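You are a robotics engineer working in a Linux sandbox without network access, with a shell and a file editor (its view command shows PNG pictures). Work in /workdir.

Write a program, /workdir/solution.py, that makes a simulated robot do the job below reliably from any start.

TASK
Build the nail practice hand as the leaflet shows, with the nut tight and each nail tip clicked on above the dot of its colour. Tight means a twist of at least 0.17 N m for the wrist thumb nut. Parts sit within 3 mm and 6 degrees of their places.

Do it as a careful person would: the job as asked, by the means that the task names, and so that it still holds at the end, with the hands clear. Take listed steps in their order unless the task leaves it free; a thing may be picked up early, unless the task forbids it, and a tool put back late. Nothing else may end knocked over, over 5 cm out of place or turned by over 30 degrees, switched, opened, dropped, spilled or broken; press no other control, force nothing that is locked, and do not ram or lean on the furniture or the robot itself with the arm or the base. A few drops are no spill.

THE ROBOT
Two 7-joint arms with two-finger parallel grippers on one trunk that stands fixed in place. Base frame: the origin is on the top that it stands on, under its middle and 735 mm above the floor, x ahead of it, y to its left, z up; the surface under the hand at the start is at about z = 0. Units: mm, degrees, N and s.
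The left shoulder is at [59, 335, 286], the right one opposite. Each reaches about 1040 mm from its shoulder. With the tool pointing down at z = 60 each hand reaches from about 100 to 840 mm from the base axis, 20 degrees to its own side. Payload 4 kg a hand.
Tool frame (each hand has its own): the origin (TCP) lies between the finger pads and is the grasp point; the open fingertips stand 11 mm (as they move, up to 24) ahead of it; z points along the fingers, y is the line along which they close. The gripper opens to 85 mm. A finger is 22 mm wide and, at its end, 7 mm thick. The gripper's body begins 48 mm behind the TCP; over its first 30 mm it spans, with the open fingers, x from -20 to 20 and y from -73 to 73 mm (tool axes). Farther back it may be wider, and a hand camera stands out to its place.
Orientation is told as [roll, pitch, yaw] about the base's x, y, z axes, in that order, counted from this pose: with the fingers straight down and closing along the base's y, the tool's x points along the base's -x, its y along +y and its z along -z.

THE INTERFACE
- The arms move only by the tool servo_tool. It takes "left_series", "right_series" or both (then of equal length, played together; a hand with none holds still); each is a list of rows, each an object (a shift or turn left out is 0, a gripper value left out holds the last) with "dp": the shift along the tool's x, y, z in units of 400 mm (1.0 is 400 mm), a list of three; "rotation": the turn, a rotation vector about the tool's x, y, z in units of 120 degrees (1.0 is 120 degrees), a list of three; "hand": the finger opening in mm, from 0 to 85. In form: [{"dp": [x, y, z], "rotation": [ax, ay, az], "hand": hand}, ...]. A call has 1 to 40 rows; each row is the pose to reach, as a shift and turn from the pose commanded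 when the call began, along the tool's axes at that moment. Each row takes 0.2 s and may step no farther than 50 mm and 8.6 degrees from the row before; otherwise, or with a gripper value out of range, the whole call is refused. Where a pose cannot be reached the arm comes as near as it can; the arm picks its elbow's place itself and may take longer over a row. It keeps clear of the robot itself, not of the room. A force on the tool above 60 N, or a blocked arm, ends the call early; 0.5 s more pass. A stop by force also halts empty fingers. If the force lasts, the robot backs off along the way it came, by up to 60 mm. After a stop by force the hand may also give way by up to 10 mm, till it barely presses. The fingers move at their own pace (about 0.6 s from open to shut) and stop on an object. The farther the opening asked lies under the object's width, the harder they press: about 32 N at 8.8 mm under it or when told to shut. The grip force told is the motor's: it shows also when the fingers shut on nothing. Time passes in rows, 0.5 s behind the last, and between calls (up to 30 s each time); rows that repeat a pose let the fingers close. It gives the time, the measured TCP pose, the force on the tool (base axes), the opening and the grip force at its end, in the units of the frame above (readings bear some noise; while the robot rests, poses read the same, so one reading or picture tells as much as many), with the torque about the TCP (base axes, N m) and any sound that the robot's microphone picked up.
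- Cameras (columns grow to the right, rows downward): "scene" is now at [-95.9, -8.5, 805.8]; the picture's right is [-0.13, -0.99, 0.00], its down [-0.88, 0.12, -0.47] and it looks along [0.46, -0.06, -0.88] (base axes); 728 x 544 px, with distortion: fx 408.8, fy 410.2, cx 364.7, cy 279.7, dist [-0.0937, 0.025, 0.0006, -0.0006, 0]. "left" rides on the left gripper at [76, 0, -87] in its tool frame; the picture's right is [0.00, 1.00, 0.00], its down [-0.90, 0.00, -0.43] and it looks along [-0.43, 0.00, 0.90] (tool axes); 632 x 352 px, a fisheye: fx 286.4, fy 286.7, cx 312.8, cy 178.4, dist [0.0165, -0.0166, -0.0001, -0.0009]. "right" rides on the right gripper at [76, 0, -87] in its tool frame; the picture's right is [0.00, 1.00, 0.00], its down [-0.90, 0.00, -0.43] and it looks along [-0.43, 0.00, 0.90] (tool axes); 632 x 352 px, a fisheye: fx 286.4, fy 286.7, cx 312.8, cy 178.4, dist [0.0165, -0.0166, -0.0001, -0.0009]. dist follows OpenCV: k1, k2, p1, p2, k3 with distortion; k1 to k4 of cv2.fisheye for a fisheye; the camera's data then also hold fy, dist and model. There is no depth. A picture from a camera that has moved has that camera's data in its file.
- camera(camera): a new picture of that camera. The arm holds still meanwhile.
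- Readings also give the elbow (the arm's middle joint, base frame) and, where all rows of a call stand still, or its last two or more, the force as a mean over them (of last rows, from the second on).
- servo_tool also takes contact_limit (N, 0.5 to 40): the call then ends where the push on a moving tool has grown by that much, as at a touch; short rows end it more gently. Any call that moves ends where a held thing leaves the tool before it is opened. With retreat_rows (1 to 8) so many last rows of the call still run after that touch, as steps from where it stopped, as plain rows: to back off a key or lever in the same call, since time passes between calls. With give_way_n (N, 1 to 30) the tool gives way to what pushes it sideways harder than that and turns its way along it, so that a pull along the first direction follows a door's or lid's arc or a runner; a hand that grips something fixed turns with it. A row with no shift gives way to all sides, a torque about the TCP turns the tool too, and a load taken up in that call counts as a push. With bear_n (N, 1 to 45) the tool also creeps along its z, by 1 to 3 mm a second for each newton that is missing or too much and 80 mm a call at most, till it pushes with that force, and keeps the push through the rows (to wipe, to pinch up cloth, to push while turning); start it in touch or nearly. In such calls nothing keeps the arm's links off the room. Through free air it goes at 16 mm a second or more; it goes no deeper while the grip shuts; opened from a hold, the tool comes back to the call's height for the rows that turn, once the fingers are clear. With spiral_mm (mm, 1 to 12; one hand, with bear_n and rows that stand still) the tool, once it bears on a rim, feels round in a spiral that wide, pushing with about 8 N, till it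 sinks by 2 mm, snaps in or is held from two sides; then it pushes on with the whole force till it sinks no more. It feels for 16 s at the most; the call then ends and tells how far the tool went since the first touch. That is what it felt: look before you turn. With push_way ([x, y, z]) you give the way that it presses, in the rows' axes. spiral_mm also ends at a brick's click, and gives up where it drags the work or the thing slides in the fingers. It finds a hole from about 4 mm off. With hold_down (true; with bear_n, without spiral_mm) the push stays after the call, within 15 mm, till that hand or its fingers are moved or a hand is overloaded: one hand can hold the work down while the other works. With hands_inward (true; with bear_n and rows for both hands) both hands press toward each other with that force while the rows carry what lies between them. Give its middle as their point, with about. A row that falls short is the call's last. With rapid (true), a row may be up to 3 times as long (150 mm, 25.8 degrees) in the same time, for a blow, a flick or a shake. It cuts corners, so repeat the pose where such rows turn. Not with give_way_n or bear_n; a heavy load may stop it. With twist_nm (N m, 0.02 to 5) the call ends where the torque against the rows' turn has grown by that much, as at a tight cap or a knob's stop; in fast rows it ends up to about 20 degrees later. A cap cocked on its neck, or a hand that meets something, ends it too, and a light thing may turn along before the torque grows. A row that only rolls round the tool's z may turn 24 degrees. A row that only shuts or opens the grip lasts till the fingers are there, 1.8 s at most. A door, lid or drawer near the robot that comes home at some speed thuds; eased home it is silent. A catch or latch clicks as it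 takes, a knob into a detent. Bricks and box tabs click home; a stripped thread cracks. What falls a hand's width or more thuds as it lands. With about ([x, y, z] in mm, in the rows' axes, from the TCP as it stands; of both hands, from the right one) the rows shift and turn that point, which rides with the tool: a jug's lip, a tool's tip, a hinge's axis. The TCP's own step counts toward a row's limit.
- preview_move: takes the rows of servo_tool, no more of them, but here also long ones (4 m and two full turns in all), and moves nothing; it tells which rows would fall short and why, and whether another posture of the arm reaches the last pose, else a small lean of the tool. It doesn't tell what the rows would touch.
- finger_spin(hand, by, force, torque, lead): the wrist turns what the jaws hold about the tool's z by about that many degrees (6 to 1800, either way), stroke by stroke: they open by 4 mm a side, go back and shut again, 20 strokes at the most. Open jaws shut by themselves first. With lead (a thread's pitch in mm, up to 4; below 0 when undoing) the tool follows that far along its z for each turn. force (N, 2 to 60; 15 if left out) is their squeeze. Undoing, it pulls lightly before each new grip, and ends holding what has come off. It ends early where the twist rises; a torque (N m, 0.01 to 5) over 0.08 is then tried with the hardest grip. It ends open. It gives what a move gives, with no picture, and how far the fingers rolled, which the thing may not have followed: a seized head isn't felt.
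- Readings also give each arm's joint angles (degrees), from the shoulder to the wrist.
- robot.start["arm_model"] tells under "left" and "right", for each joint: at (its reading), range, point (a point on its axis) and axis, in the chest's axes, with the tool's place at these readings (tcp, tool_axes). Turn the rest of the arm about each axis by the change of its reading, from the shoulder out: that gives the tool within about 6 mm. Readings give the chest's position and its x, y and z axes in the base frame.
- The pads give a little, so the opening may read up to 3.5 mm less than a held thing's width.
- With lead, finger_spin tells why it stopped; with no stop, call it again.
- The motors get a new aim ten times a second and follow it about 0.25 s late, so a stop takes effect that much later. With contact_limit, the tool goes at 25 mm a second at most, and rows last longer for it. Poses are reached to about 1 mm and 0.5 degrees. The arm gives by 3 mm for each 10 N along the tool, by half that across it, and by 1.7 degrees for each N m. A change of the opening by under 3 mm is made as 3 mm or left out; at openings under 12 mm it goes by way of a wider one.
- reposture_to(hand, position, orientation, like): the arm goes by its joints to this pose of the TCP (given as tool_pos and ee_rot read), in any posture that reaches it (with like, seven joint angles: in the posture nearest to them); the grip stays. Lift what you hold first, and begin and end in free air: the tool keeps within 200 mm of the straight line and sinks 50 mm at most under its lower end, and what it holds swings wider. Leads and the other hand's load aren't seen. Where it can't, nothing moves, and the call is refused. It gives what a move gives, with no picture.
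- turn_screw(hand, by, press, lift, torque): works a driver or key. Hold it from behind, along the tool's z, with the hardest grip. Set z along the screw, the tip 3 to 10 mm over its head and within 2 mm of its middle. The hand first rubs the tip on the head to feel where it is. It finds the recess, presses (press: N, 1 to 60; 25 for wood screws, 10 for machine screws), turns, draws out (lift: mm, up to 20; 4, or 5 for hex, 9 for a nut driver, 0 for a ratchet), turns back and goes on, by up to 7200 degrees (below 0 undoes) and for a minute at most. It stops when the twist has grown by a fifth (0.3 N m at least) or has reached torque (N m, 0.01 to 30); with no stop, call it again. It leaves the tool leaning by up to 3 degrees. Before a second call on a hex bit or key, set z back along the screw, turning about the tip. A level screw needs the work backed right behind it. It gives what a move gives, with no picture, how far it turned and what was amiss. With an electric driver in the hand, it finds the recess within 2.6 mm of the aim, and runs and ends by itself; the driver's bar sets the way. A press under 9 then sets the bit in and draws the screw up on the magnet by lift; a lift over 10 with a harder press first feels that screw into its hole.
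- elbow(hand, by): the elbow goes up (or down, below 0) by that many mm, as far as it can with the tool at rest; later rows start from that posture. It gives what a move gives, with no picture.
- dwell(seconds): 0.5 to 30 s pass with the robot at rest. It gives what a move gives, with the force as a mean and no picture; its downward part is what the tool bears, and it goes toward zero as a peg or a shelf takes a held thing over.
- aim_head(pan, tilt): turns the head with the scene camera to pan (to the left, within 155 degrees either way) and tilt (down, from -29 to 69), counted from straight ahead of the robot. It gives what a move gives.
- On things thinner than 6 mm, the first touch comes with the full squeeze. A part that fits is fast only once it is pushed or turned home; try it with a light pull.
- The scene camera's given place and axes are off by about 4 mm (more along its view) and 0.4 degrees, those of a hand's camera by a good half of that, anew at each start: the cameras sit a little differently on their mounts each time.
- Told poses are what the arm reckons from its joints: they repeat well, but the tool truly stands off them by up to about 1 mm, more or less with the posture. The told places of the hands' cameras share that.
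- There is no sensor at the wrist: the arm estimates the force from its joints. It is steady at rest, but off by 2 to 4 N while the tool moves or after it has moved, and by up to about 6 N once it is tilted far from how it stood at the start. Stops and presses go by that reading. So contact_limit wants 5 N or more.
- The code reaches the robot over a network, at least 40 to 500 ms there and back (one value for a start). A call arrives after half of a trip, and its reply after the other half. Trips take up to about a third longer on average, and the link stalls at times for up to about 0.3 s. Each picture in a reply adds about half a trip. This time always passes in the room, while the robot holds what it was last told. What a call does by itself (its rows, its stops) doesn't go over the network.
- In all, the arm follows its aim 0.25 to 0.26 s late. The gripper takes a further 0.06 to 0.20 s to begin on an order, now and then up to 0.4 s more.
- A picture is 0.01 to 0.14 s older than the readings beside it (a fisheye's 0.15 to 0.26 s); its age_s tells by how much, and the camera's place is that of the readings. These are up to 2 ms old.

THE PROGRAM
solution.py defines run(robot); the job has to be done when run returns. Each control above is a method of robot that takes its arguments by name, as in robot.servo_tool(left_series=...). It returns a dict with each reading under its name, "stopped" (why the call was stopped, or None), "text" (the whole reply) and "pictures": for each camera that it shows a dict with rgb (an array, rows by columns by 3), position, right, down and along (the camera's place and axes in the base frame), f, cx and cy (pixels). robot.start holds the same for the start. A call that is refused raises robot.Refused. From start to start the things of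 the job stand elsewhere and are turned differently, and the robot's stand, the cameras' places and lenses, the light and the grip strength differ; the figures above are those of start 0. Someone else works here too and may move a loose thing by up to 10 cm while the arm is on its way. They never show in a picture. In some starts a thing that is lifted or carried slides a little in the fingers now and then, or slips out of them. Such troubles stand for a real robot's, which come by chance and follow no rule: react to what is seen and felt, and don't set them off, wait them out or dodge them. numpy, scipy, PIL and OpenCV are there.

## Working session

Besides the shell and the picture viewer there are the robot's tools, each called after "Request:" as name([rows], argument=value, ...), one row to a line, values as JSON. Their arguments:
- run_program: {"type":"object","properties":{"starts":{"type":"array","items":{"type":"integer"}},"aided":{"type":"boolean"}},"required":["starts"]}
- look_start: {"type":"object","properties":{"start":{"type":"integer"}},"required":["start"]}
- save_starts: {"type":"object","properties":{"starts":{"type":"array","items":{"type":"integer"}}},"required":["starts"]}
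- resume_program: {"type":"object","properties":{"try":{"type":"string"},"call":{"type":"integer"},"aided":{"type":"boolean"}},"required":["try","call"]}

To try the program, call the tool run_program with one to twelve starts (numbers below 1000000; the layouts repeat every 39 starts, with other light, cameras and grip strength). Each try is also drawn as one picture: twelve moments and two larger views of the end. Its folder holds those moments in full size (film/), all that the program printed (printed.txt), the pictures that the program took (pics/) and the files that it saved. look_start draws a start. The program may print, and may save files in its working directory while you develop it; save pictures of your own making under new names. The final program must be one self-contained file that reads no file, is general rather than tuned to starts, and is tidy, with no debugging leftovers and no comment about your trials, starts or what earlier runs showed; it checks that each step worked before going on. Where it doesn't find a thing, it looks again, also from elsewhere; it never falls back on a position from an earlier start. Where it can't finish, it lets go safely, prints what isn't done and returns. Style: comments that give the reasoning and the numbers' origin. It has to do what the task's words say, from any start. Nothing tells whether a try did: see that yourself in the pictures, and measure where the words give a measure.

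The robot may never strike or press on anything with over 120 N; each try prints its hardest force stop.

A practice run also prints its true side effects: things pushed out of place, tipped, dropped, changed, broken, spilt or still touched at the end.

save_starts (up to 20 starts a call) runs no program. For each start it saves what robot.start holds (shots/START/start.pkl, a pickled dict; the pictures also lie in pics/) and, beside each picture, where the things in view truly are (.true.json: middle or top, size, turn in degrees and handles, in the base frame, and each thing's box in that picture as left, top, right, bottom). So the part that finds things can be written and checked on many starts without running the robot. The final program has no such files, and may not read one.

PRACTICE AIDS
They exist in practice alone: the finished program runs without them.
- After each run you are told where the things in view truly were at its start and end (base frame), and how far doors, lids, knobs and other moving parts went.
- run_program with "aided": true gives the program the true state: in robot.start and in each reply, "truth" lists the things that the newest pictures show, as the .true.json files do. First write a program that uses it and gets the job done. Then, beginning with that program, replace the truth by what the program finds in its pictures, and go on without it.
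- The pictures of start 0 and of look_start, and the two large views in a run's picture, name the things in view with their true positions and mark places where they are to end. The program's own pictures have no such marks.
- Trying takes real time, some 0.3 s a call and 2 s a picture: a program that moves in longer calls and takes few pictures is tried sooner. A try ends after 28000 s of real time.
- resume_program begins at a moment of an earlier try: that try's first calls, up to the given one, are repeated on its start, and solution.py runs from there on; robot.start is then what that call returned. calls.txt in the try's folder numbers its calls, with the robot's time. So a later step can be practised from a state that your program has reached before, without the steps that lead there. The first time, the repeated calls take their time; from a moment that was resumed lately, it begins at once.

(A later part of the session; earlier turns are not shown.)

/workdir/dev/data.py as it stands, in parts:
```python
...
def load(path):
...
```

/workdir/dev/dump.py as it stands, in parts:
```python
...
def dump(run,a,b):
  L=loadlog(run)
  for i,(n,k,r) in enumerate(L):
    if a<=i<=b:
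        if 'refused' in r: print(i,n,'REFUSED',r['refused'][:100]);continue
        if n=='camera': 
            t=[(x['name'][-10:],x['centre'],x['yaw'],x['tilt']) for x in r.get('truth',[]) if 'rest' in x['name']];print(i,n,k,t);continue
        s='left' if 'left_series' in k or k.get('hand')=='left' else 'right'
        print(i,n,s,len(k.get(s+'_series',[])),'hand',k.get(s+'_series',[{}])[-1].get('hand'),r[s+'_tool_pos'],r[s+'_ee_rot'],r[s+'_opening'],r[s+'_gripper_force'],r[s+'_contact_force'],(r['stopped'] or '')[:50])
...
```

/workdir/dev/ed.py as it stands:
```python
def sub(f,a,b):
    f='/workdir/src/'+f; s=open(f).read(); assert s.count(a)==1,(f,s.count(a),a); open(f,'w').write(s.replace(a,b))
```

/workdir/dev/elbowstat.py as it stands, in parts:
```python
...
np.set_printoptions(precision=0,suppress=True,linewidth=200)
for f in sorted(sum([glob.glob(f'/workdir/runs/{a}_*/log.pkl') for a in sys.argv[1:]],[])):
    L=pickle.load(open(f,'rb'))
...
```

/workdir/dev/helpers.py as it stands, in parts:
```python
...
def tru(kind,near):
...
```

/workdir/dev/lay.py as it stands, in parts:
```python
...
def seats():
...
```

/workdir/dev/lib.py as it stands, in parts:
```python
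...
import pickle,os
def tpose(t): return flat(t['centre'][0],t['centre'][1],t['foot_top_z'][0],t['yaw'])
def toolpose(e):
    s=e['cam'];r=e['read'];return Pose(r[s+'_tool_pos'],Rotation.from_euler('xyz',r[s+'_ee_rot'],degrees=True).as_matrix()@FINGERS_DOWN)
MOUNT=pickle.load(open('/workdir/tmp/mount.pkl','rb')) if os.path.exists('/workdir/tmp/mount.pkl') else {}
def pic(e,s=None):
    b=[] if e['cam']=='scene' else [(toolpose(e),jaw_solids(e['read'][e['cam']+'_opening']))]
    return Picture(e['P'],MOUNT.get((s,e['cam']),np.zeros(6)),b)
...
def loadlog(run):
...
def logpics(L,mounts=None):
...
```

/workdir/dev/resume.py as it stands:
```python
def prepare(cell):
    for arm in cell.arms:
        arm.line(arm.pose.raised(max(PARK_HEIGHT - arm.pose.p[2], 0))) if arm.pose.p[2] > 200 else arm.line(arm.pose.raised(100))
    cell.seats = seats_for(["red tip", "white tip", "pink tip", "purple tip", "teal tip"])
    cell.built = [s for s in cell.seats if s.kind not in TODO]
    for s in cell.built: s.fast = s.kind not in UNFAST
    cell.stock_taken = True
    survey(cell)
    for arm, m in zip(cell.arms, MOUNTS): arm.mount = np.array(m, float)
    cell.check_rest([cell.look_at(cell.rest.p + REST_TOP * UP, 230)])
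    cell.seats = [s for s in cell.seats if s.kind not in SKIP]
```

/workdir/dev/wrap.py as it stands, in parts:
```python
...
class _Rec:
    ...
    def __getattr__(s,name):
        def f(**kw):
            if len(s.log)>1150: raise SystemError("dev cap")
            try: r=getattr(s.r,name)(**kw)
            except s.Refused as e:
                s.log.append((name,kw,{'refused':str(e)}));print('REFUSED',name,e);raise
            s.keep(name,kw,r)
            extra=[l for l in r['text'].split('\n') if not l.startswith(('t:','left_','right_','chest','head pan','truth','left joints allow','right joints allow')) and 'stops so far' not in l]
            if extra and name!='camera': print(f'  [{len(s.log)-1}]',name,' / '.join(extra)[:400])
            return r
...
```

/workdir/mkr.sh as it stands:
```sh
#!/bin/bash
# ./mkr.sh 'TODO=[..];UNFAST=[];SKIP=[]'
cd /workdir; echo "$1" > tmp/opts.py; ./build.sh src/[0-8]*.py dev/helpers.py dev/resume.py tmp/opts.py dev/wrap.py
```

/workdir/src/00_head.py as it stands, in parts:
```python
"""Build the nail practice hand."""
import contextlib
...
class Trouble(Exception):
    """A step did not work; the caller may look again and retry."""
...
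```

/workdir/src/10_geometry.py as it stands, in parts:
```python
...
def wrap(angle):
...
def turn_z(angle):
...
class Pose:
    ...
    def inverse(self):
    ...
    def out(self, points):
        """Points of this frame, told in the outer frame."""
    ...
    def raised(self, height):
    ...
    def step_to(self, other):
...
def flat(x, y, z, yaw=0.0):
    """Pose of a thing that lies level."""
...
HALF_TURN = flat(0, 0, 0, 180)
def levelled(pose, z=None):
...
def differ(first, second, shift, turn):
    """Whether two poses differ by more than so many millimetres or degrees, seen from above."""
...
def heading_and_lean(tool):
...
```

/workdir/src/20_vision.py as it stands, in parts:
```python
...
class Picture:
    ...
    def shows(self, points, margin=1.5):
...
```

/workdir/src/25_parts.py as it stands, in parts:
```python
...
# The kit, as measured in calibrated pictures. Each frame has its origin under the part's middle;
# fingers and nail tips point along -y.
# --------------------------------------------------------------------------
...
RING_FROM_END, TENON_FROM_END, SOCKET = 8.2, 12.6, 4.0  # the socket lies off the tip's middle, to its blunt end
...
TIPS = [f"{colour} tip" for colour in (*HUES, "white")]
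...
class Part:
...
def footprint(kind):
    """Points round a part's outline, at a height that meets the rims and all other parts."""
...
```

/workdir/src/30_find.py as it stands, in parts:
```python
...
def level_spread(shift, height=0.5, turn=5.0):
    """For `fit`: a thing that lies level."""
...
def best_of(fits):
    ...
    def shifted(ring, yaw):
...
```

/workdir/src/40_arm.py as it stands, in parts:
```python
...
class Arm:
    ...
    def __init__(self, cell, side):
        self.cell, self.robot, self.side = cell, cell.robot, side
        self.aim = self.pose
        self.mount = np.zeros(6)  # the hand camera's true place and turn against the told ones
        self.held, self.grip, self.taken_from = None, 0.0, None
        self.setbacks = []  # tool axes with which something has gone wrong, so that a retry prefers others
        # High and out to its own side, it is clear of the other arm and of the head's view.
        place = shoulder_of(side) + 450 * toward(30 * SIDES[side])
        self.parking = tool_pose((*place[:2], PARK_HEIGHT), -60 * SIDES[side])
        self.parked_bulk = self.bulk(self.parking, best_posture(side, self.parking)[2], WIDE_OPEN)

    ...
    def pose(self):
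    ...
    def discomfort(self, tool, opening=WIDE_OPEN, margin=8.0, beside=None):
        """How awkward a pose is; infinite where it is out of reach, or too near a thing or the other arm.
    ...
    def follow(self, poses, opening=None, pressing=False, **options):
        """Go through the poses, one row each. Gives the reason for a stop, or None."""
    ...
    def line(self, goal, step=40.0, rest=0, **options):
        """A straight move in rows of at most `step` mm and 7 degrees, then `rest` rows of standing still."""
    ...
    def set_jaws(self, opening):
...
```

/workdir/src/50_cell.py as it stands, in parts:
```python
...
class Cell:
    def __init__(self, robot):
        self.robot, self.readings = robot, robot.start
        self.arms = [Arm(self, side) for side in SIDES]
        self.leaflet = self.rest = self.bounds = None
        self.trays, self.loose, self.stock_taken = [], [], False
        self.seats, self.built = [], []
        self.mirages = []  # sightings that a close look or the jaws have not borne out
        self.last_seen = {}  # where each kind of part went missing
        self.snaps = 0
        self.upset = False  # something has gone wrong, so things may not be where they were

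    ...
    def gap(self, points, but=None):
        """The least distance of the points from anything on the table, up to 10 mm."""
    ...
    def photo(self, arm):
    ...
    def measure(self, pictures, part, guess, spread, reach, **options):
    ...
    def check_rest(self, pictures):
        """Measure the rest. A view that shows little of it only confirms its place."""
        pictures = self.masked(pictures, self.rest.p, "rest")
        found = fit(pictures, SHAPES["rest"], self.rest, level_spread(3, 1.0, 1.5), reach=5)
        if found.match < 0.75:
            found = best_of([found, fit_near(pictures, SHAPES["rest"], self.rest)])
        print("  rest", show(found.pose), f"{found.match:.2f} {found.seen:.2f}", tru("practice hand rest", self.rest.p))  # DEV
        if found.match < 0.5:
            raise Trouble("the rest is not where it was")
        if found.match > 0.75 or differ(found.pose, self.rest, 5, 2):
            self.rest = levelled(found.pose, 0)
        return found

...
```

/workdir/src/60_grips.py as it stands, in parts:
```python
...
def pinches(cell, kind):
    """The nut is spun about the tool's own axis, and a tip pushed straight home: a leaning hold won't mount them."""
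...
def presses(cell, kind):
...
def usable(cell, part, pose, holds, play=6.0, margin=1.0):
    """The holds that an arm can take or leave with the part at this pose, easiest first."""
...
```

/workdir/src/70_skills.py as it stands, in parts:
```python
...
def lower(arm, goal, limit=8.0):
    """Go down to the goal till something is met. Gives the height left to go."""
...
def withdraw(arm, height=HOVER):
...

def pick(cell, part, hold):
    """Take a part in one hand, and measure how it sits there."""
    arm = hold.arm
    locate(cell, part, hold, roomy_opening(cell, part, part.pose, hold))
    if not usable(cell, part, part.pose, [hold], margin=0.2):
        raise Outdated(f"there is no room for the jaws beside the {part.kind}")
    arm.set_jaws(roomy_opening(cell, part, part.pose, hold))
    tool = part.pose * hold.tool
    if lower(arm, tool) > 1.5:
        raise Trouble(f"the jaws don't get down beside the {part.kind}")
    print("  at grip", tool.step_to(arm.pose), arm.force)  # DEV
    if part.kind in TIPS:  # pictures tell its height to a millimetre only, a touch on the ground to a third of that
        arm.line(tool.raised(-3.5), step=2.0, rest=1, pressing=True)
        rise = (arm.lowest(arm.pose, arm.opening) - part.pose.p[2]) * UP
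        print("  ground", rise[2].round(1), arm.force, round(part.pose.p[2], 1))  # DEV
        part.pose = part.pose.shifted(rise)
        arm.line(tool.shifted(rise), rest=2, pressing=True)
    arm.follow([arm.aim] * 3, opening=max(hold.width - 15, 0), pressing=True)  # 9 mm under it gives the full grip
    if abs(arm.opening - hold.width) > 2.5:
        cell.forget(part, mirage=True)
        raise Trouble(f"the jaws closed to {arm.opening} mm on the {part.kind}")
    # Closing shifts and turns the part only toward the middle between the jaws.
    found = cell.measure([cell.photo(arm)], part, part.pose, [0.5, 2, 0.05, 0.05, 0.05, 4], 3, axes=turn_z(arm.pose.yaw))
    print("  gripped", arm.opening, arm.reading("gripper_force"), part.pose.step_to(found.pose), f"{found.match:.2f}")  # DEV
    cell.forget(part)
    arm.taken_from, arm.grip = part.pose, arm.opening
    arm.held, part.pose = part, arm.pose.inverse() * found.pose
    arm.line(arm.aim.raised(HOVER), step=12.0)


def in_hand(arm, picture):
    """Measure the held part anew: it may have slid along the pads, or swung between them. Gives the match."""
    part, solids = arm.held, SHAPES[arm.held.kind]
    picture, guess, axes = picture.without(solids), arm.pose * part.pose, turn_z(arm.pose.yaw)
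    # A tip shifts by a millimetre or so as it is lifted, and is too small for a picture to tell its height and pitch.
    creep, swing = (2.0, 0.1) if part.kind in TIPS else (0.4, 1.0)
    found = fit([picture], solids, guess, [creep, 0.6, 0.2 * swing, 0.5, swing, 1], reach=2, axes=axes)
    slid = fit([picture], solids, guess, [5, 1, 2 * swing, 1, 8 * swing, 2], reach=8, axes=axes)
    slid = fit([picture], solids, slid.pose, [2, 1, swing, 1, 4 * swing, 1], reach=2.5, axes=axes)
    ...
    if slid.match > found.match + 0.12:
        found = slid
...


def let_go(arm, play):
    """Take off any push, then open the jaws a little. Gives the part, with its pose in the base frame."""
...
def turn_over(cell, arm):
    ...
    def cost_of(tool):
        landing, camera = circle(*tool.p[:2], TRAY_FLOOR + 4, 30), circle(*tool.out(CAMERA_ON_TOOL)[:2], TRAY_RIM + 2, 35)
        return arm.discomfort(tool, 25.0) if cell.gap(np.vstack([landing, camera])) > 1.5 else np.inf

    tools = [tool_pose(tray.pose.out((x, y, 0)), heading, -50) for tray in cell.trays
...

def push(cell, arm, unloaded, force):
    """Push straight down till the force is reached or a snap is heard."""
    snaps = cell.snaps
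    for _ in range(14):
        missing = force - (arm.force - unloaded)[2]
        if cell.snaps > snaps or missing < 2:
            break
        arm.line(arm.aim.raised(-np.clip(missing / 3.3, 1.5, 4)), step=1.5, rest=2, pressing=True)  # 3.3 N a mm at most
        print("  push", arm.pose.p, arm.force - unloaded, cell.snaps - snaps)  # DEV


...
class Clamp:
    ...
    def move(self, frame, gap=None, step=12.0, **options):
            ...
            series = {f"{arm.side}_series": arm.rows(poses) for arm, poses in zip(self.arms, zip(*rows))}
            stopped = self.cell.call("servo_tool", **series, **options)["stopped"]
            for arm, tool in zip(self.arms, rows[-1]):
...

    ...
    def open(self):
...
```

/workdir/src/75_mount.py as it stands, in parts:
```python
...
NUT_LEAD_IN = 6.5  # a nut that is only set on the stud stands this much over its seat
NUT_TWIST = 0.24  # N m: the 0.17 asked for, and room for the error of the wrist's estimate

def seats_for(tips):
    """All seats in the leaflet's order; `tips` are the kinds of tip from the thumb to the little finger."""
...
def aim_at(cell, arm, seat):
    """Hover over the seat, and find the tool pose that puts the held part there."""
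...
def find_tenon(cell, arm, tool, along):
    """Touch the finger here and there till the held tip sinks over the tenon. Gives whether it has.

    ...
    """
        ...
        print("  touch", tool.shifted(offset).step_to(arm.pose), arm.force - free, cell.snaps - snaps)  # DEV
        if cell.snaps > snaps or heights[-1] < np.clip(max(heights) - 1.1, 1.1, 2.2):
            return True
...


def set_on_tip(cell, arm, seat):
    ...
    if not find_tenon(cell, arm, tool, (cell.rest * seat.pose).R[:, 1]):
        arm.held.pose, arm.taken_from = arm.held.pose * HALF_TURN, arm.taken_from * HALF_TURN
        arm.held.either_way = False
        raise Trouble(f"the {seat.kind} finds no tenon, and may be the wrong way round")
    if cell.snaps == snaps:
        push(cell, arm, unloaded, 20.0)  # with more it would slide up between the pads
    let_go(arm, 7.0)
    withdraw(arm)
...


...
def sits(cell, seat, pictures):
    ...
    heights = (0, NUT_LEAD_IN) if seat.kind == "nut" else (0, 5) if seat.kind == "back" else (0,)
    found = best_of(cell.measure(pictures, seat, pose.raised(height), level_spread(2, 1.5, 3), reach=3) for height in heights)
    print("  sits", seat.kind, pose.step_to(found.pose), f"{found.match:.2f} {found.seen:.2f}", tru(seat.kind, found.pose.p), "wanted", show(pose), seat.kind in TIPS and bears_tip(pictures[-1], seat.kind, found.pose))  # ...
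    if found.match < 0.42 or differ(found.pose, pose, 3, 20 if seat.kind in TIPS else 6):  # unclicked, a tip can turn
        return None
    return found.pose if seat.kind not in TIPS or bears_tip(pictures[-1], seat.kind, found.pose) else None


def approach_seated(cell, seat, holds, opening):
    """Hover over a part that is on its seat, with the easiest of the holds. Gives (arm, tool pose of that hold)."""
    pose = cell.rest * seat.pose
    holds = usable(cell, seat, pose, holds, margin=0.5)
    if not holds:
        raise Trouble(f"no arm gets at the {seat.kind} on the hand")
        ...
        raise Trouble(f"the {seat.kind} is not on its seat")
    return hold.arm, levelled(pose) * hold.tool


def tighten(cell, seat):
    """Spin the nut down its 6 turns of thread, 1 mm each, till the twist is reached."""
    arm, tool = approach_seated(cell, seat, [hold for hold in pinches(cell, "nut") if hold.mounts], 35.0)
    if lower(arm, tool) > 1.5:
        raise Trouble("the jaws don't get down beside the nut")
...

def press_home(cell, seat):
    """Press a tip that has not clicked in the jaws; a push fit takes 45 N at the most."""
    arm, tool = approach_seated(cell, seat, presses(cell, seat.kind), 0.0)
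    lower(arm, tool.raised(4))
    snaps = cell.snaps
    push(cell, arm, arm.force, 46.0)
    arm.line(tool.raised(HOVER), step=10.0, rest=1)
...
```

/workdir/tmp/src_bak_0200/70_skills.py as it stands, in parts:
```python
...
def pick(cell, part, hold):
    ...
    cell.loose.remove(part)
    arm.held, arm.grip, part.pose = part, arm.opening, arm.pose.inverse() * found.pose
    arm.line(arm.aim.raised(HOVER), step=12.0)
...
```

```bash
cd /workdir/dev; export OMP_NUM_THREADS=1 OPENBLAS_NUM_THREADS=1; cat > twist.py <<'E'
from lib import *
S=seats_for(['red tip','white tip','pink tip','purple tip','teal tip'])
for f in sorted(sum([glob.glob(f'/workdir/runs/{a}_*/log.pkl') for a in sys.argv[1:]],[])):
    L=pickle.load(open(f,'rb'));W={};out={};fing={}
    for i,(n,k,r) in enumerate(L):
        if 'snap' in r.get('text','') and n=='servo_tool':
            side='left' if 'left_series' in k else 'right';p=np.array(r[side+'_tool_pos'])
            s=min(S[-5:],key=lambda s:np.linalg.norm(((rest*s.pose).p-p)[:2]));out.setdefault(s.kind,[]).append('J' if r[side+'_opening']>8 else 'P')
        tr=r.get('truth') or []
        for t in tr:
            if t['name']=='practice hand rest': rest=tpose(t)
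        if n!='camera': continue
        for t in tr:
            if 'nail tip' in t['name'] and 36<t['foot_top_z'][0]<40:
                s=next(s for s in S if s.kind==t['name'].replace(' nail',''));P=rest*s.pose
                fs=[q for q in tr if 'practice' in q['name'] and np.linalg.norm((np.array(q['centre'])-(rest*s.base.pose).p)[:2])<6 and 'rest' not in q['name']]
                if not fs: continue
                v=f"{wrap(t['yaw']-fs[0]['yaw']):.0f}/{wrap(t['yaw']-P.yaw):.0f}";o=out.setdefault(s.kind,[])
                if not o or o[-1]!=v: o.append(v)
    print(f.split('/')[-2][:11].ljust(11),' | '.join(k[:2]+' '+' '.join(v if len(v)<5 else v[:2]+v[-2:]) for k,v in out.items()))
E
python3 twist.py 020 021
```

```text
020_start0  re J 1/0 | pi J 1/0 | pu J 0/0 | te J 0/-1
020_start1  re J -1/0 | wh J 3/3 | pi J
020_start14 re J 0/0 | wh J 0/-1 | pi J 0/-1 | pu J 2/1 | te J 0/0
020_start16 re J 1/0 | wh -2/-2 P -2/-2 | pi J 1/0 | pu J 1/0 | te J -2/-2
020_start17 re J 0/1 | wh -1/-1 P -1/-1 | pi J 0/0 | pu J 2/1 | te J 1/0
020_start2  re J 0/0 | pi J -1/0 | pu J 0/0 | te 1/2 P
020_start25 re J 1/0 1/1 | wh J -2/-1 -2/0 | pi J 2/2 | pu -1/-1 P -1/-1 | te J 0/0
020_start3  re J 1/1 | wh 3/3 P 2/2 | pi J 1/0 | pu J 0/0 | te J 2/2
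020_start4  re J 0/1 | wh J -1/0 | pi J 0/0 | pu J 1/0 | te J 0/0
020_start5  re J -1/-1 | wh J
020_start6  re J 0/0 | wh J 0/0 | pi J 0/-1 | pu J 1/0 | te J 0/-1
020_start8  re J -1/-1 | wh J 1/1 2/1 | pi J 2/0 | pu J 3/1 | te J 3/0
021_start11 re J 1/1 | wh J 0/0 | pi 1/1 P 1/1 | pu J 0/0 | te J 0/0
021_start12 re J -1/0 | wh J -3/-2 | pi 1/0 P 0/0 | pu 0/-1 P 0/-1 | te J 1/0
021_start13 re J 0/0 | wh J 0/1 | pi 1/2 P 1/2 | pu J -1/0 | te J 1/0
021_start15 re 9/9
021_start18 re 1/1 P 0/0 | wh J -1/1 | pi 4/5 P 3/5 | pu J 1/1 | te J 0/0
021_start19 re 0/-1 P 0/-1 | wh J 0/1 | pi J -1/-1 | pu J 0/1 | te J 0/0
021_start7  re J 1/3 | wh J -2/0 | pi 0/-1 P 0/-1 0/0 | pu -2/-3 P -2/-3 -1/-2 | te J 1/0
021_start9  re J 0/0 | wh J 0/1 | pi J 0/0 | pu J -1/0 | te J 1/2
```

```bash
cd /workdir/dev; export OMP_NUM_THREADS=1 OPENBLAS_NUM_THREADS=1; cat > _b.py <<'E'
from lib import *
np.set_printoptions(precision=1,suppress=True,linewidth=200)
for f in sorted(glob.glob('/workdir/runs/02[13]_*/log.pkl')):
    L=pickle.load(open(f,'rb'))
    for i,(n,k,r) in enumerate(L):
        if n!='servo_tool' or i<8: continue
        side='left' if 'left_series' in k else 'right'
        if side+'_opening' not in L[i-1][2] or side+'_opening' not in r: continue
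        a,b=L[i-1][2][side+'_opening'],r[side+'_opening']
        if 13<a<15.5 and 19<b<23 and 55<r[side+'_tool_pos'][2]<70 and not any('snap' in L[j][2].get('text','') for j in range(i-4,i+1)):
            T=[toolpose({'cam':side,'read':L[j][2]}) for j in (i-2,i-1,i)];Rz=turn_z(T[0].yaw)
            nxt=next(q[2]['truth'] for q in L[i:] if q[0]=='camera');t=min((t for t in nxt if 'nail' in t['name']),key=lambda t:np.linalg.norm(np.array(t['centre'][:2])-T[0].p[:2]))
            F=[np.array(L[j][2][side+'_contact_force'])@Rz for j in (i-2,i-1,i)]
            print(f.split('/')[-2][4:],i,t['name'][:3],'tw',round((t['yaw']-T[0].yaw+180)%180-90),'tilt',t['tilt'],'lean',round(heading_and_lean(T[0])[1]),'F',F[0]-F[2],F[1]-F[2],'d',T[1].step_to(T[2])[:3]@Rz,'grip',L[i-2][2][side+'_gripper_force'],a)
E
python3 _b.py
```

```text
start11 520 pin tw 0 tilt 0 lean 0 F [ 1.7  6.1 19.1] [0.  0.3 1. ] d [ 0.   0.1 -0.1] grip 24.6 14.3
start12 416 pin tw 0 tilt 0 lean 0 F [ 0.9  6.4 18.3] [-0.1 -0.2  0.9] d [0. 0. 0.] grip 33.8 14.1
start12 484 pur tw -2 tilt 0 lean 0 F [ 0.2  8.8 19.4] [-0.2  0.3  0.8] d [0.1 0.1 0. ] grip 33.7 14.1
start13 463 pin tw 1 tilt 0 lean 0 F [ 3.1 -5.8 17.4] [ 0.1 -0.4  1.2] d [0. 0. 0.] grip 26.1 14.0
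start15 487 red tw 9 tilt 0 lean 0 F [ 3.4  0.9 16.8] [0.3 0.  0.9] d [ 0.   0.  -0.1] grip 42.0 14.0
start18 433 red tw 1 tilt 0 lean 0 F [ 6.4 -0.8 16.8] [ 0.8 -0.   1.1] d [-0.   0.1 -0.1] grip 27.0 14.0
start18 525 pin tw 4 tilt 0 lean 0 F [-3.8  8.1 24. ] [ 0.1 -0.1  2.2] d [-0.1  0.1 -0.1] grip 27.4 14.0
start19 384 red tw -1 tilt 0 lean 0 F [ 0.   4.5 17.2] [0.  0.3 1.1] d [0. 0. 0.] grip 29.8 14.0
start7 440 pin tw -1 tilt 0 lean 0 F [ 2.9  5.7 18.9] [-0.3  0.5  0.5] d [0. 0. 0.] grip 29.2 14.0
start7 490 pur tw -3 tilt 0 lean 0 F [-0.9  6.7 18.8] [-1.7  1.1  2.5] d [-0.   0.1 -0.2] grip 28.7 14.0
start18 126 pur tw -11 tilt 0 lean 21 F [ 1.   6.3 17.6] [-0.7  1.1  1.5] d [-0.1 -0.3 -1.3] grip 26.4 14.4
```

```bash
cd /workdir/dev; export OMP_NUM_THREADS=1 OPENBLAS_NUM_THREADS=1; cat > _b.py <<'E'
import glob,re
for f in sorted(glob.glob('/workdir/runs/02[01]_*/printed.txt')):
    out=[];cur=[];on=False;g=''
    for l in open(f):
        if l.startswith('== '): on='tip' in l
        if not on: continue
        if l.startswith('  gripped'): g=l.split()[2]
        if l.startswith('  push'):
            v=[float(x) for x in re.findall(r'-?\d+\.?\d*',l)];cur.append(v)
        elif cur and not l.startswith('  ['):
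            z0=cur[0][2];out.append(f"{max(c[5] for c in cur):.0f}{'*' if cur[-1][6] else ''}({z0-cur[-1][2]:.1f})");cur=[]
    print(f.split('/')[-2][:11],'grip',g,' '.join(out[:12]))
E
python3 _b.py
```

```text
020_start0 grip 31.2 7*(0.0) 24(0.2) 21(0.2) 10*(0.0) 12*(0.0) 20(0.1) 20*(1.5)
020_start1 grip 29.0 14*(0.0) 22(0.0) 18*(0.5) 22(0.3)
020_start14 grip 30.2 15*(0.0) 14*(1.1) 17*(0.0) 7*(0.0)
020_start16 grip 31.3 12*(0.0) 21(0.1) 22(0.2) 14*(2.4) 12*(0.0) 12*(0.0) 12*(0.0)
020_start17 grip 39.4 16*(0.9) 21(0.0) 10*(2.7) 20*(1.3) 19*(1.3) 18*(1.5)
020_start2 grip 35.0 12*(1.0) 21(0.0) 46(2.7) 14*(1.0) 10*(0.0) 21(0.0) 20(0.1) 15*(3.2)
020_start25 grip 38.7 21*(1.2) 8*(0.0) 11*(0.0) 22(0.5) 21(0.2) 29*(2.5) 13*(1.2)
020_start3 grip 44.2 22(0.2) 22*(0.7) 23(0.2) 21(0.1) 45(3.1) 8*(0.0) 12*(0.9) 10*(0.0)
020_start4 grip 42.1 18*(1.1) 18*(0.0) 15*(0.9) 16*(1.4) 20*(1.2)
020_start5 grip 28.9 11*(0.0) 21(1.4)
020_start6 grip 34.5 20(0.1) 20*(1.0) 13*(0.0) 20*(1.6) 18*(1.1) 14*(0.8)
020_start8 grip 33.9 13*(0.0) 9*(0.0) 17*(0.0) 21(0.5) 16*(0.9)
021_start11 grip 25.0 10*(0.0) 16*(1.4) 18(0.1) 27*(3.6) 18*(1.5) 18*(1.1)
021_start12 grip 34.1 9*(0.0) 17*(1.1) 19(0.2) 10*(2.2) 18(0.4) 6*(1.6) 11*(0.0)
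021_start13 grip 26.0 4*(0.0) 15*(1.0) 18(0.2) 9*(3.0) 13*(1.0) 19(0.0)
021_start15 grip 41.9 18(0.0)
021_start18 grip 26.1 18(0.1) 38*(3.6) 17*(1.2) 20(0.3) 10*(2.2) 13*(1.0) 16*(1.1)
021_start19 grip 30.1 18(0.2) 8*(1.4) 13*(0.0) 15*(1.1) 17*(1.4) 12*(0.0)
021_start7 grip 29.2 16*(0.0) 14*(0.9) 20(0.3) 34*(3.2) 19(0.4) 15*(1.7)
021_start9 grip 27.0 8*(0.0) 12*(1.3) 19*(1.0) 10*(0.0) 16*(1.3)
```

```bash
cd /workdir/dev; export OMP_NUM_THREADS=1 OPENBLAS_NUM_THREADS=1; cat > _b.py <<'E'
from lib import *
import re
res={}
for f in sorted(glob.glob('/workdir/runs/02[13]_*/log.pkl')):
    run=f.split('/')[-2];L=loadlog(run)
    txt=open(f'/workdir/runs/{run.replace("023","021")}/printed.txt').read()
    M={m[0]:np.array(m[1].split(),float)[:6] for m in re.findall(r'mount (left|right) \d \[(.*)\]',txt)}
    class R: start=L[0][2];Refused=Exception
    cell=Cell(R);cell.seats=seats_for(["red tip", "white tip", "pink tip", "purple tip", "teal tip"]);cell.built=cell.seats[:-5];n=0
    for i,cam,p,tr,read in logpics(L,M):
        if cam=='scene' or not tr or 8<read[cam+'_opening']<18: continue
        rs=[t for t in tr if t['name']=='practice hand rest']
        if not rs: continue
        cell.rest=tpose(rs[0])
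        for t in tr:
            if 'nail tip' not in t['name'] or not 36<t['foot_top_z'][0]<40: continue
            c=np.array(t['centre'],float)
            if np.linalg.norm((np.array(read[cam+'_tool_pos'])-c)[:2])>85 or np.linalg.norm(p.camera.p-c)>185 or not p.shows(tpose(t).out(footprint('red tip'))).all(): continue
            seat=next(s for s in cell.seats if s.kind==t['name'].replace(' nail',''));P=cell.rest*seat.pose
            if np.linalg.norm((np.array(read[cam+'_tool_pos'])-c)[:2])>25 and t['foot_top_z'][0]<37.5: continue
            e=[]
            for sg in (3,10):
                fd=cell.measure([p],seat,P,level_spread(2,1.5,sg),reach=3)
                if sg==10: fd=cell.measure([p],seat,fd.pose,level_spread(2,1.5,sg),reach=2.5)
                e.append(wrap(fd.pose.yaw-t['yaw']))
            res.setdefault((seat.kind[:3]=='whi',abs(wrap(t['yaw']-P.yaw))>3.5),[]).append(e)
    del L
for k,v in res.items(): v=np.array(v);print('white,twisted',k,len(v),'rms',np.sqrt((v**2).mean(0)).round(1),'max',np.abs(v).max(0).round(1))
E
timeout 570 python3 _b.py
```

```text
white,twisted (False, np.False_) 40 rms [0.8 1.2] max [2.  3.9]
white,twisted (True, np.False_) 7 rms [1.2 2.5] max [2.6 6.1]
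white,twisted (False, np.True_) 29 rms [3.4 0.8] max [5.2 1.6]
```

```bash
cd /workdir/dev; export OMP_NUM_THREADS=1 OPENBLAS_NUM_THREADS=1; cat > _a.py <<'E'
from ed import sub
sub('70_skills.py','''        return arm.discomfort(tool, 25.0) if cell.gap(np.vstack([landing, camera])) > 1.5 else np.inf
''','''        if cell.gap(np.vstack([landing, camera])) < 1.5:
            return np.inf
        return arm.discomfort(tool, 25.0) + np.linalg.norm(tool.p - arm.pose.p) / 30
''')
sub('70_skills.py','''def push(cell, arm, unloaded, force):
    """Push straight down till the force is reached or a snap is heard."""
    snaps = cell.snaps
    for _ in range(14):
        missing = force - (arm.force - unloaded)[2]
        if cell.snaps > snaps or missing < 2:
            break
        arm.line(arm.aim.raised(-np.clip(missing / 3.3, 1.5, 4)), step=1.5, rest=2, pressing=True)  # 3.3 N a mm at most
''','''def push(cell, arm, unloaded, force, most=np.inf):
    """Push straight down till the force is reached, a snap is heard, or the tool has sunk by `most`."""
    snaps, start = cell.snaps, arm.pose
    for _ in range(14):
        load = arm.force - unloaded
        if cell.snaps > snaps or load[2] > force - 2 or start.p[2] - arm.pose.p[2] > most:
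            break
        # The arm gives 3.3 N a mm at most. It also bends sideways under load, which would jam a fit if not followed.
        shift = np.r_[0.2 * load[:2], -np.clip((force - load[2]) / 3.3, 1.5, 4)]
        arm.line(arm.aim.shifted(shift), step=1.5, rest=2, pressing=True)
''')
sub('75_mount.py','''NUT_TWIST = ''','''PINCH_PUSH, PINCH_SINK = 26.0, 2.0  # a tip clicks within 1 mm; with more it is sliding up between the pads
NUT_TWIST = ''')
sub('75_mount.py','''        push(cell, arm, unloaded, 20.0)  # with more it would slide up between the pads
''','''        push(cell, arm, unloaded, PINCH_PUSH, PINCH_SINK)
''')
sub('75_mount.py','''    found = best_of(cell.measure(pictures, seat, pose.raised(height), level_spread(2, 1.5, 3), reach=3) for height in heights)
''','''    found = best_of(cell.measure(pictures, seat, pose.raised(height), level_spread(2, 1.5, 3), reach=3) for height in heights)
    if seat.kind in TIPS:  # till it has clicked, it can turn by some 10 degrees on its tenon
        found = cell.measure(pictures, seat, found.pose, level_spread(1.5, 1.0, 10), reach=2.5)
''')
sub('75_mount.py','''20 if seat.kind in TIPS else 6):  # unclicked, a tip can turn
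''','''20 if seat.kind in TIPS else 6):
''')
sub('75_mount.py','''with the easiest of the holds. Gives (arm, tool pose of that hold)."""
    pose = cell.rest * seat.pose
    holds = usable(cell, seat, pose, holds, margin=0.5)
''','''with the easiest of the holds. Gives (that hold, the part's true pose)."""
    pose = cell.rest * seat.pose
    holds = usable(cell, seat, pose, holds, margin=0.3)
''')
sub('75_mount.py','''    return hold.arm, levelled(pose) * hold.tool
''','''    return hold, levelled(pose)
''')
sub('75_mount.py','''    arm, tool = approach_seated(cell, seat, [hold for hold in pinches(cell, "nut") if hold.mounts], 35.0)
''','''    hold, pose = approach_seated(cell, seat, [hold for hold in pinches(cell, "nut") if hold.mounts], 35.0)
    arm, tool = hold.arm, pose * hold.tool
''')
sub('75_mount.py','''def press_home(cell, seat):
    """Press a tip that has not clicked in the jaws; a push fit takes 45 N at the most."""
    arm, tool = approach_seated(cell, seat, presses(cell, seat.kind), 0.0)
    lower(arm, tool.raised(4))
    snaps = cell.snaps
''','''def twist_of(cell, seat, pose):
    return wrap(pose.yaw - (cell.rest * seat.pose).yaw)


def straighten(cell, seat):
    """Pinch a tip that has turned on its tenon, turn it back into line, and push it once more."""
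    hold, pose = approach_seated(cell, seat, [hold for hold in pinches(cell, seat.kind) if hold.mounts], 23.0)
    arm = hold.arm
    if lower(arm, pose * hold.tool) > 1.5:
        raise Trouble(f"the jaws don't get down beside the {seat.kind}")
    unloaded = arm.force
    arm.follow([arm.aim] * 3, opening=0, pressing=True)
    pose = cell.measure([cell.photo(arm)], seat, pose, level_spread(1, 0.05, 5), reach=3).pose
    socket = pose.out((0, SOCKET, 0))
    print("  straighten", arm.opening, round(twist_of(cell, seat, pose), 1), tru(seat.kind, socket))  # DEV
    arm.line(flat(*socket, -twist_of(cell, seat, pose)) * flat(*-socket) * arm.aim, step=1.0, rest=2, pressing=True)
    push(cell, arm, unloaded, PINCH_PUSH, PINCH_SINK)
    arm.line(arm.pose, rest=1, pressing=True)
    arm.set_jaws(23.0)
    withdraw(arm)


def press_home(cell, seat):
    """Press a tip that has not clicked in the jaws; a push fit takes 45 N at the most."""
    snaps = cell.snaps
    for tries_left in (2, 1, 0):  # it would click on as askew as it sits
        hold, pose = approach_seated(cell, seat, presses(cell, seat.kind), 0.0)
        if abs(twist_of(cell, seat, pose)) < 3.5 or not tries_left:
            break
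        straighten(cell, seat)
        if cell.snaps > snaps:
            return
    arm, tool = hold.arm, pose * hold.tool
    lower(arm, tool.raised(4))
''')
E
python3 _a.py; python3 undef.py; cd ..; grep 'mount \(left\|right\)' runs/021_start15/printed.txt;  ./mkr.sh 'TODO=["white tip","pink tip","purple tip","teal tip"];UNFAST=["red tip"];SKIP=TODO[2:];MOUNTS=[[.8,-1.1,-.9,0,0,0],[.7,1.2,-5.5,0,.2,0]]'
```

```text
undefined set()
unused {'tpose'} set()
mount left 4 [ 0.8 -1.1 -0.9 -0.   0.   0.   1.2  0.6 -0. ]
mount right 4 [ 0.7  1.2 -5.5  0.   0.2  0.   1.4  1.1 -0.1]
2507 solution.py
```

Request:
resume_program(try="021_start15", call=489, aided=true)

```text
start 15: the program ran to its end; ended at 1578 s after 343 calls; force stops 0; side effects: none; picture: runs/024_start15/film.png
truly, at the start (base frame, mm): practice hand rest middle [550.0, 51.0, 31.0], turned 164.0 degrees; palm piece middle [810.0, -69.0, 16.0], turned 179.0 degrees; practice thumb middle [190.0, -65.0, 12.0], turned 19.0 degrees; practice finger middle [337.0, -81.0, 12.0], turned 177.0 degrees; practice long finger middle [238.0, -83.0, 12.0], turned 177.0 degrees; practice finger middle [218.0, -4.0, 12.0], turned -95.0 degrees; practice little finger middle [288.0, -71.0, 12.0], turned 177.0 degrees; hand back piece middle [943.0, 15.0, 10.0], turned -26.0 degrees; red nail tip middle [388.0, 115.0, 4.0], turned 177.0 degrees; white nail tip middle [129.0, 108.0, 4.0], turned -122.0 degrees; pink nail tip middle [236.0, 29.0, 8.0], turned 88.0 degrees; purple nail tip middle [118.0, 59.0, 8.0], turned 10.0 degrees; teal nail tip middle [311.0, 37.0, 8.0], turned -83.0 degrees; wrist thumb nut middle [749.0, 204.0, 7.0], turned 6.0 degrees; practice hand leaflet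 middle [571.0, -294.0, 133.0], turned -180.0 degrees; card reader enter key middle [564.0, -536.0, 210.0], slid to -0.0 (shut 0.0, open 2.0)
truly, at the end (base frame, mm): practice hand rest middle [550.0, 51.0, 31.0], turned 164.0 degrees; palm piece middle [548.0, 2.0, 26.0], turned 164.0 degrees; practice thumb middle [494.0, 34.0, 34.0], turned -140.0 degrees; practice finger middle [593.0, 74.0, 34.0], turned 155.0 degrees; practice long finger middle [564.0, 92.0, 34.0], turned 169.0 degrees; practice finger middle [532.0, 88.0, 34.0], turned -175.0 degrees; practice little finger middle [615.0, 50.0, 34.0], turned 139.0 degrees; hand back piece middle [795.0, 1.0, 10.0], turned -169.0 degrees; red nail tip middle [477.0, 55.0, 41.0], turned -140.0 degrees; white nail tip middle [529.0, 124.0, 41.0], turned -177.0 degrees; pink nail tip middle [572.0, 135.0, 41.0], turned 171.0 degrees; purple nail tip middle [118.0, 59.0, 8.0], turned 10.0 degrees; teal nail tip middle [310.0, 37.0, 8.0], turned -83.0 degrees; wrist thumb nut middle [749.0, 204.0, 7.0], turned 6.0 degrees; day cream jar middle [370.0, -590.0, 217.0], turned -180.0 degrees; payment card middle [490.0, -550.0, 185.0], turned 90.0 degrees
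truly, parts that move: card reader enter key slides from 0 (shut) to 2 (open) mm: -0 at the start, -0 to -0 on the way, -0 at the end; card reader cancel key slides from 0 (shut) to 2 (open) mm: -0 at the start, -0 to -0 on the way, -0 at the end; card reader five key slides from 0 (shut) to 2 (open) mm: -0 at the start, -0 to -0 on the way, -0 at the end
  colour {'red tip': 1.9, 'pink tip': 0.7}
  [320] servo_tool hardest press of base, trunk or arm so far: 35 N
  [321] servo_tool hardest press of base, trunk or arm so far: 35 N
  at grip [-0.3 -0.1 -0.3 -0.2  0.  -0.2] [-0.1 -0.1  1.9]
  [322] servo_tool hardest press of base, trunk or arm so far: 35 N
  ground 0.3 [-0.4  1.1  5. ] 3.6
  [323] servo_tool hardest press of base, trunk or arm so far: 35 N
  [324] servo_tool hardest press of base, trunk or arm so far: 35 N
  gripped 14.0 42.4 [-0.2 -0.5 -0.  -0.  -0.  -0.4] 0.88
  [326] servo_tool hardest press of base, trunk or arm so far: 35 N
  [327] servo_tool hardest press of base, trunk or arm so far: 35 N
  [328] servo_tool hardest press of base, trunk or arm so far: 35 N
  [330] servo_tool hardest press of base, trunk or arm so far: 35 N
  [331] servo_tool hardest press of base, trunk or arm so far: 35 N
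  rest [550.8  51.4  -0.4] yaw 163.9 tilt 0.0 0.90 0.47 T[550, 51] z0 yaw 164 tilt 0
  base long finger [ 0.8 -0.5  0.6  0.   0.   0.3] 0.93 0.52 T[565, 93] z26 yaw 170 tilt 0 [565.7  94.2  26.2] yaw 170.1 tilt 0.0
  in hand [-1.  -0.3  0. ] [ 0. -0. -0.] 0.92 0.50 0.37 [571.3 134.9  70. ] yaw 169.9 tilt 0.4 T[570, 135] z70 yaw 171 tilt 0
  in hand [-1.  -0.4  0. ] [ 0.  -0.2 -0.2] 0.94 0.48 0.36 [571.4 134.8  70. ] yaw 169.7 tilt 0.3 T[570, 135] z70 yaw 171 tilt 0
  [333] servo_tool hardest press of base, trunk or arm so far: 35 N
  [334] servo_tool hardest press of base, trunk or arm so far: 35 N
  touch [0.7 0.9 1.  0.  0.2 0.1] [-1.2  3.   5.1] 0
  [335] servo_tool hardest press of base, trunk or arm so far: 35 N
  push [572.6 134.   62. ] [-0.9  2.2 10.8] 0
  [336] servo_tool heard: snap / hardest press of base, trunk or arm so far: 35 N
  push [572.5 134.4  60.9] [-3.   2.5 16. ] 1
  [337] servo_tool hardest press of base, trunk or arm so far: 35 N
  [338] servo_tool hardest press of base, trunk or arm so far: 35 N
  [339] servo_tool hardest press of base, trunk or arm so far: 35 N
  rest [551.   50.8  -0.1] yaw 164.0 tilt 0.0 0.94 0.42 T[550, 51] z0 yaw 164 tilt 0
  sits pink tip [ 0.7 -0.5  0.1 -0.   0.  -1.9] 0.73 1.00 T[572, 135] z37 yaw 171 tilt 0 wanted [572.6 136.4  36.4] yaw 169.9 tilt 0.0 True
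  [341] servo_tool hardest press of base, trunk or arm so far: 35 N
  [342] servo_tool hardest press of base, trunk or arm so far: 35 N
  [343] servo_tool hardest press of base, trunk or arm so far: 35 N
The hand is built, its nut tight and all tips clicked on.
calls 344 real 893 cpu 82 t 1578.2
```

```bash
cd /workdir; sed -i "s/and 'stops so far' not in l\]/and 'stops so far' not in l and 'hardest press' not in l]/" dev/wrap.py; grep -vE '^survey|^  (rest|tray|stock|colour|ways|at grip|in hand|base)|hardest press of base, trunk or arm so far: 35 N$|^search' runs/024_start15/printed.txt | cut -c1-170 | sed -n 9,75p
```

```text
== long finger 13
== back 13
== nut 13
== red tip 13
  sits red tip [-0.5 -3.1 -0.   0.  -0.  -8.7] 0.28 1.00 T[388, 115] z0 yaw 177 tilt 0 wanted [477.5  54.4  36.2] yaw -140.0 tilt 0.0 False
Trying again: the red tip is not on its seat.
  sits red tip [-1.   2.7  0.2 -0.  -0.  15.5] 0.32 1.00 T[388, 115] z0 yaw 177 tilt 0 wanted [477.   54.3  36.6] yaw -140.1 tilt 0.0 False
-- mount red tip [('left', [-94.0, 0.0])] None 34
  located red tip [388.4 114.4  -0.2] yaw 177.3 tilt 0.0 0.98 1.00 0.24 T[388, 115] z0 yaw 177 tilt 0
  ground 0.6 [-0.4  0.9  8.6] -0.2
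  gripped 14.0 42.1 [ 0.5 -0.6 -0.   0.   0.  -0.8] 0.97
  touch [ 0.3  0.5  2.7  0.1  0.1 -0.2] [-1.8  2.2  4.9] 0
  touch [ 0.1 -0.5  1.1  0.  -0.  -0.2] [-1.  -0.5  4.5] 0
  push [478.2  52.2  62.3] [-2.1  0.4 12.4] 0
  push [478.4  52.3  62.1] [-3.8  0.9 19.8] 0
  push [478.3  52.4  62.1] [-3.   1.1 21.3] 0
  push [478.2  52.8  60.7] [-4.4  2.3 22.5] 1
  sits red tip [ 0.1 -0.8  0.  -0.  -0.  -0.1] 0.97 0.88 T[477, 54] z37 yaw -140 tilt 0 wanted [477.5  54.9  35.8] yaw -140.2 tilt 0.0 True
== white tip 67
elbow left [-38.6  49.7 -83.  128.   36.2  44.9  55.1]
  -> [-17.7  23.6 -39.5 128.7 -15.8  38.3 112.9]
elbow right [ 47.   58.   39.3  54.4 -37.1  57.    9. ]
  -> [ 42.8  56.1  27.6  54.1 -25.   54.3   3.3]
elbow right [ 47.   48.2  50.5  67.1 -28.8  73.7 -46.6]
  -> [ 38.6  43.7  30.4  66.5 -13.2  70.1 -56.7]
elbow right [ 47.2  58.4 -61.   91.5  43.9  70.8 122.1]
  -> [ 65.2  44.  -23.3  92.4  12.9  57.9 148. ]
-- mount white tip [('right', [-31.0, 0.0])] None 268
  located white tip [130.  108.6  -0. ] yaw -122.2 tilt 0.0 0.79 1.00 0.49 T[129, 108] z0 yaw -122 tilt 0
  ground -0.9 [-2.4 -0.4  4.4] -0.0
  gripped 14.0 41.9 [0.  0.7 0.  0.  0.  1.1] 0.55
elbow right [  62.8   66.2   40.9   40.6  -37.5   81.5 -119.3]
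  -> [  59.5   64.6   28.4   40.2  -26.2   79.1 -123.2]
  touch [-0.1 -0.   1.3 -0.   0.3 -0.1] [-0.1 -0.8  4.5] 0
  touch [ 0.1 -0.  -0.3 -0.  -0.   0.3] [-0.3 -0.6  3.3] 0
  push [528.6 124.9  60.3] [ 0.2 -2.2  9.1] 0
  push [529.3 124.8  59.2] [ 0.  -2.4 13.4] 1
  sits white tip [ 0.5  0.6  1.8  0.   0.  -1. ] 0.86 1.00 T[529, 126] z37 yaw -176 tilt 0 wanted [528.7 124.6  36.2] yaw -175.1 tilt 0.0 True
== pink tip 305
-- mount pink tip [('left', [178.0, 0.0])] None 305
  located pink tip [237.   28.4   3.6] yaw 87.5 tilt 0.0 0.95 1.00 0.34 T[236, 29] z4 yaw 88 tilt 0
  ground 0.3 [-0.4  1.1  5. ] 3.6
  gripped 14.0 42.4 [-0.2 -0.5 -0.  -0.  -0.  -0.4] 0.88
  touch [0.7 0.9 1.  0.  0.2 0.1] [-1.2  3.   5.1] 0
  push [572.6 134.   62. ] [-0.9  2.2 10.8] 0
  push [572.5 134.4  60.9] [-3.   2.5 16. ] 1
  sits pink tip [ 0.7 -0.5  0.1 -0.   0.  -1.9] 0.73 1.00 T[572, 135] z37 yaw 171 tilt 0 wanted [572.6 136.4  36.4] yaw 169.9 tilt 0.0 True
The hand is built, its nut tight and all tips clicked on.
calls 344 real 893 cpu 82 t 1578.2
```

```bash
cd /workdir/dev; export OMP_NUM_THREADS=1 OPENBLAS_NUM_THREADS=1; cat > _a.py <<'E'
from ed import sub
import re
s=open('/workdir/src/75_mount.py').read()
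a=s.index('def twist_of');b=s.index('    arm, tool = hold.arm, pose * hold.tool\n    lower(arm, tool.raised(4))')
s=s[:a]+'''def set_on_anew(cell, seat):
    """Take a tip off its finger again, and set it on once more."""
    hold, pose = approach_seated(cell, seat, [hold for hold in pinches(cell, seat.kind) if hold.mounts], 23.0)
    if lower(hold.arm, pose * hold.tool) > 1.5:
        raise Trouble(f"the jaws don't get down beside the {seat.kind}")
    cell.built.remove(seat)
    cell.loose.append(Part(seat.kind, pose, either_way=False))
    grasp(cell, cell.loose[-1], hold)
    set_on_tip(cell, hold.arm, seat)
    cell.built.append(seat)


def press_home(cell, seat):
    """Press a tip that has not clicked in the jaws; a push fit takes 45 N at the most."""
    for tries_left in (2, 1, 0):
        hold, pose = approach_seated(cell, seat, presses(cell, seat.kind), 0.0)
        if not (tries_left and differ(pose, cell.rest * seat.pose, 2.5, 3.5)):
            break
        set_on_anew(cell, seat)  # for it would click on as askew as it sits
        if seat.fast:
            return
    snaps = cell.snaps
'''+s[b:]
open('/workdir/src/75_mount.py','w').write(s)
sub('75_mount.py','''differ(found.pose, pose, 3, 20 if seat.kind in TIPS else 6):''','''differ(found.pose, pose, *((6, 20) if seat.kind in TIPS else (3, 6))):''')
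sub('75_mount.py','''heights[-1] < np.clip(max(heights) - 1.1, 1.1, 2.2):''','''(heights[:-1] and heights[-1] < np.clip(max(heights) - 1.1, 1.1, 2.2)):''')
sub('75_mount.py','''        arm.held.pose, arm.taken_from = arm.held.pose * HALF_TURN, arm.taken_from * HALF_TURN
''','''        arm.held.pose, cell.taken_from = arm.held.pose * HALF_TURN, cell.taken_from * HALF_TURN
''')
sub('80_job.py','arm.taken_from','cell.taken_from')
sub('40_arm.py','self.held, self.grip, self.taken_from = None, 0.0, None','self.held, self.grip = None, 0.0')
sub('50_cell.py','''        self.snaps = 0
''','''        self.taken_from = None  # where the part in hand was lying
        self.snaps = 0
''')
s=open('/workdir/src/70_skills.py').read()
a=s.index('    arm.follow([arm.aim] * 3, opening=max(hold.width - 15');b=s.index('def in_hand')
body=s[a:b].replace('    arm.taken_from, arm.grip = part.pose, arm.opening\n    arm.held, part.pose = part, arm.pose.inverse() * found.pose','    arm.held, arm.grip, part.pose = part, arm.opening, arm.pose.inverse() * found.pose')
s=s[:a]+'    cell.taken_from = part.pose\n    grasp(cell, part, hold)\n\n\n'+s[b:]
s=s.replace('def pick(cell, part, hold):\n    """Take a part in one hand, and measure how it sits there."""','def grasp(cell, part, hold):\n    """Close the jaws on a loose part, measure how it sits between them, and lift it."""\n    arm = hold.arm\n'+body+'def pick(cell, part, hold):\n    """Take a part from where it lies."""')
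open('/workdir/src/70_skills.py','w').write(s)
E
python3 _a.py; python3 undef.py; grep -n 'taken_from' ../src/*.py | cut -c1-140; cd ..; grep -E 'mount (left|right)|== red' runs/021_start9/printed.txt; cat > tmp/opts9.py <<'E'
TODO=["red tip","white tip","pink tip","purple tip","teal tip"];UNFAST=[];SKIP=TODO[3:]
_set_on_tip=set_on_tip;DONE=set()
def set_on_tip(cell, arm, seat):
    if seat.kind in DONE: return _set_on_tip(cell, arm, seat)
    DONE.add(seat.kind)
    tool=aim_at(cell, arm, seat);along=(cell.rest * seat.pose).R[:, 1]
    if seat.kind=='pink tip':
        arm.line(tool.shifted(-3.8*along).raised(6),rest=2);arm.line(tool.shifted(-3.8*along).raised(1),step=2.0,rest=2,pressing=True)
    else:
        find_tenon(cell, arm, tool, along);s=(cell.rest*seat.pose).out((0,SOCKET,0))
        arm.line(flat(*s,8)*flat(*-s)*arm.pose,rest=2,pressing=True)
    let_go(arm,7.0);withdraw(arm)
E
```

```text
undefined set()
unused {'tpose'} set()
../src/50_cell.py:15:        self.taken_from = None  # where the part in hand was lying
../src/70_skills.py:101:    cell.taken_from = part.pose
../src/75_mount.py:130:        arm.held.pose, cell.taken_from = arm.held.pose * HALF_TURN, cell.taken_from * HALF_TURN
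../src/80_job.py:75:                put_down(cell, arm, cell.taken_from)
mount left 4 [-1.4 -1.2 -1.7 -0.1  0.   0.  -0.8  1.9 -0. ]
mount right 4 [ 1.7 -0.5  0.6 -0.1  0.3  0.   1.4  2.6  0.1]
== red tip 407
```

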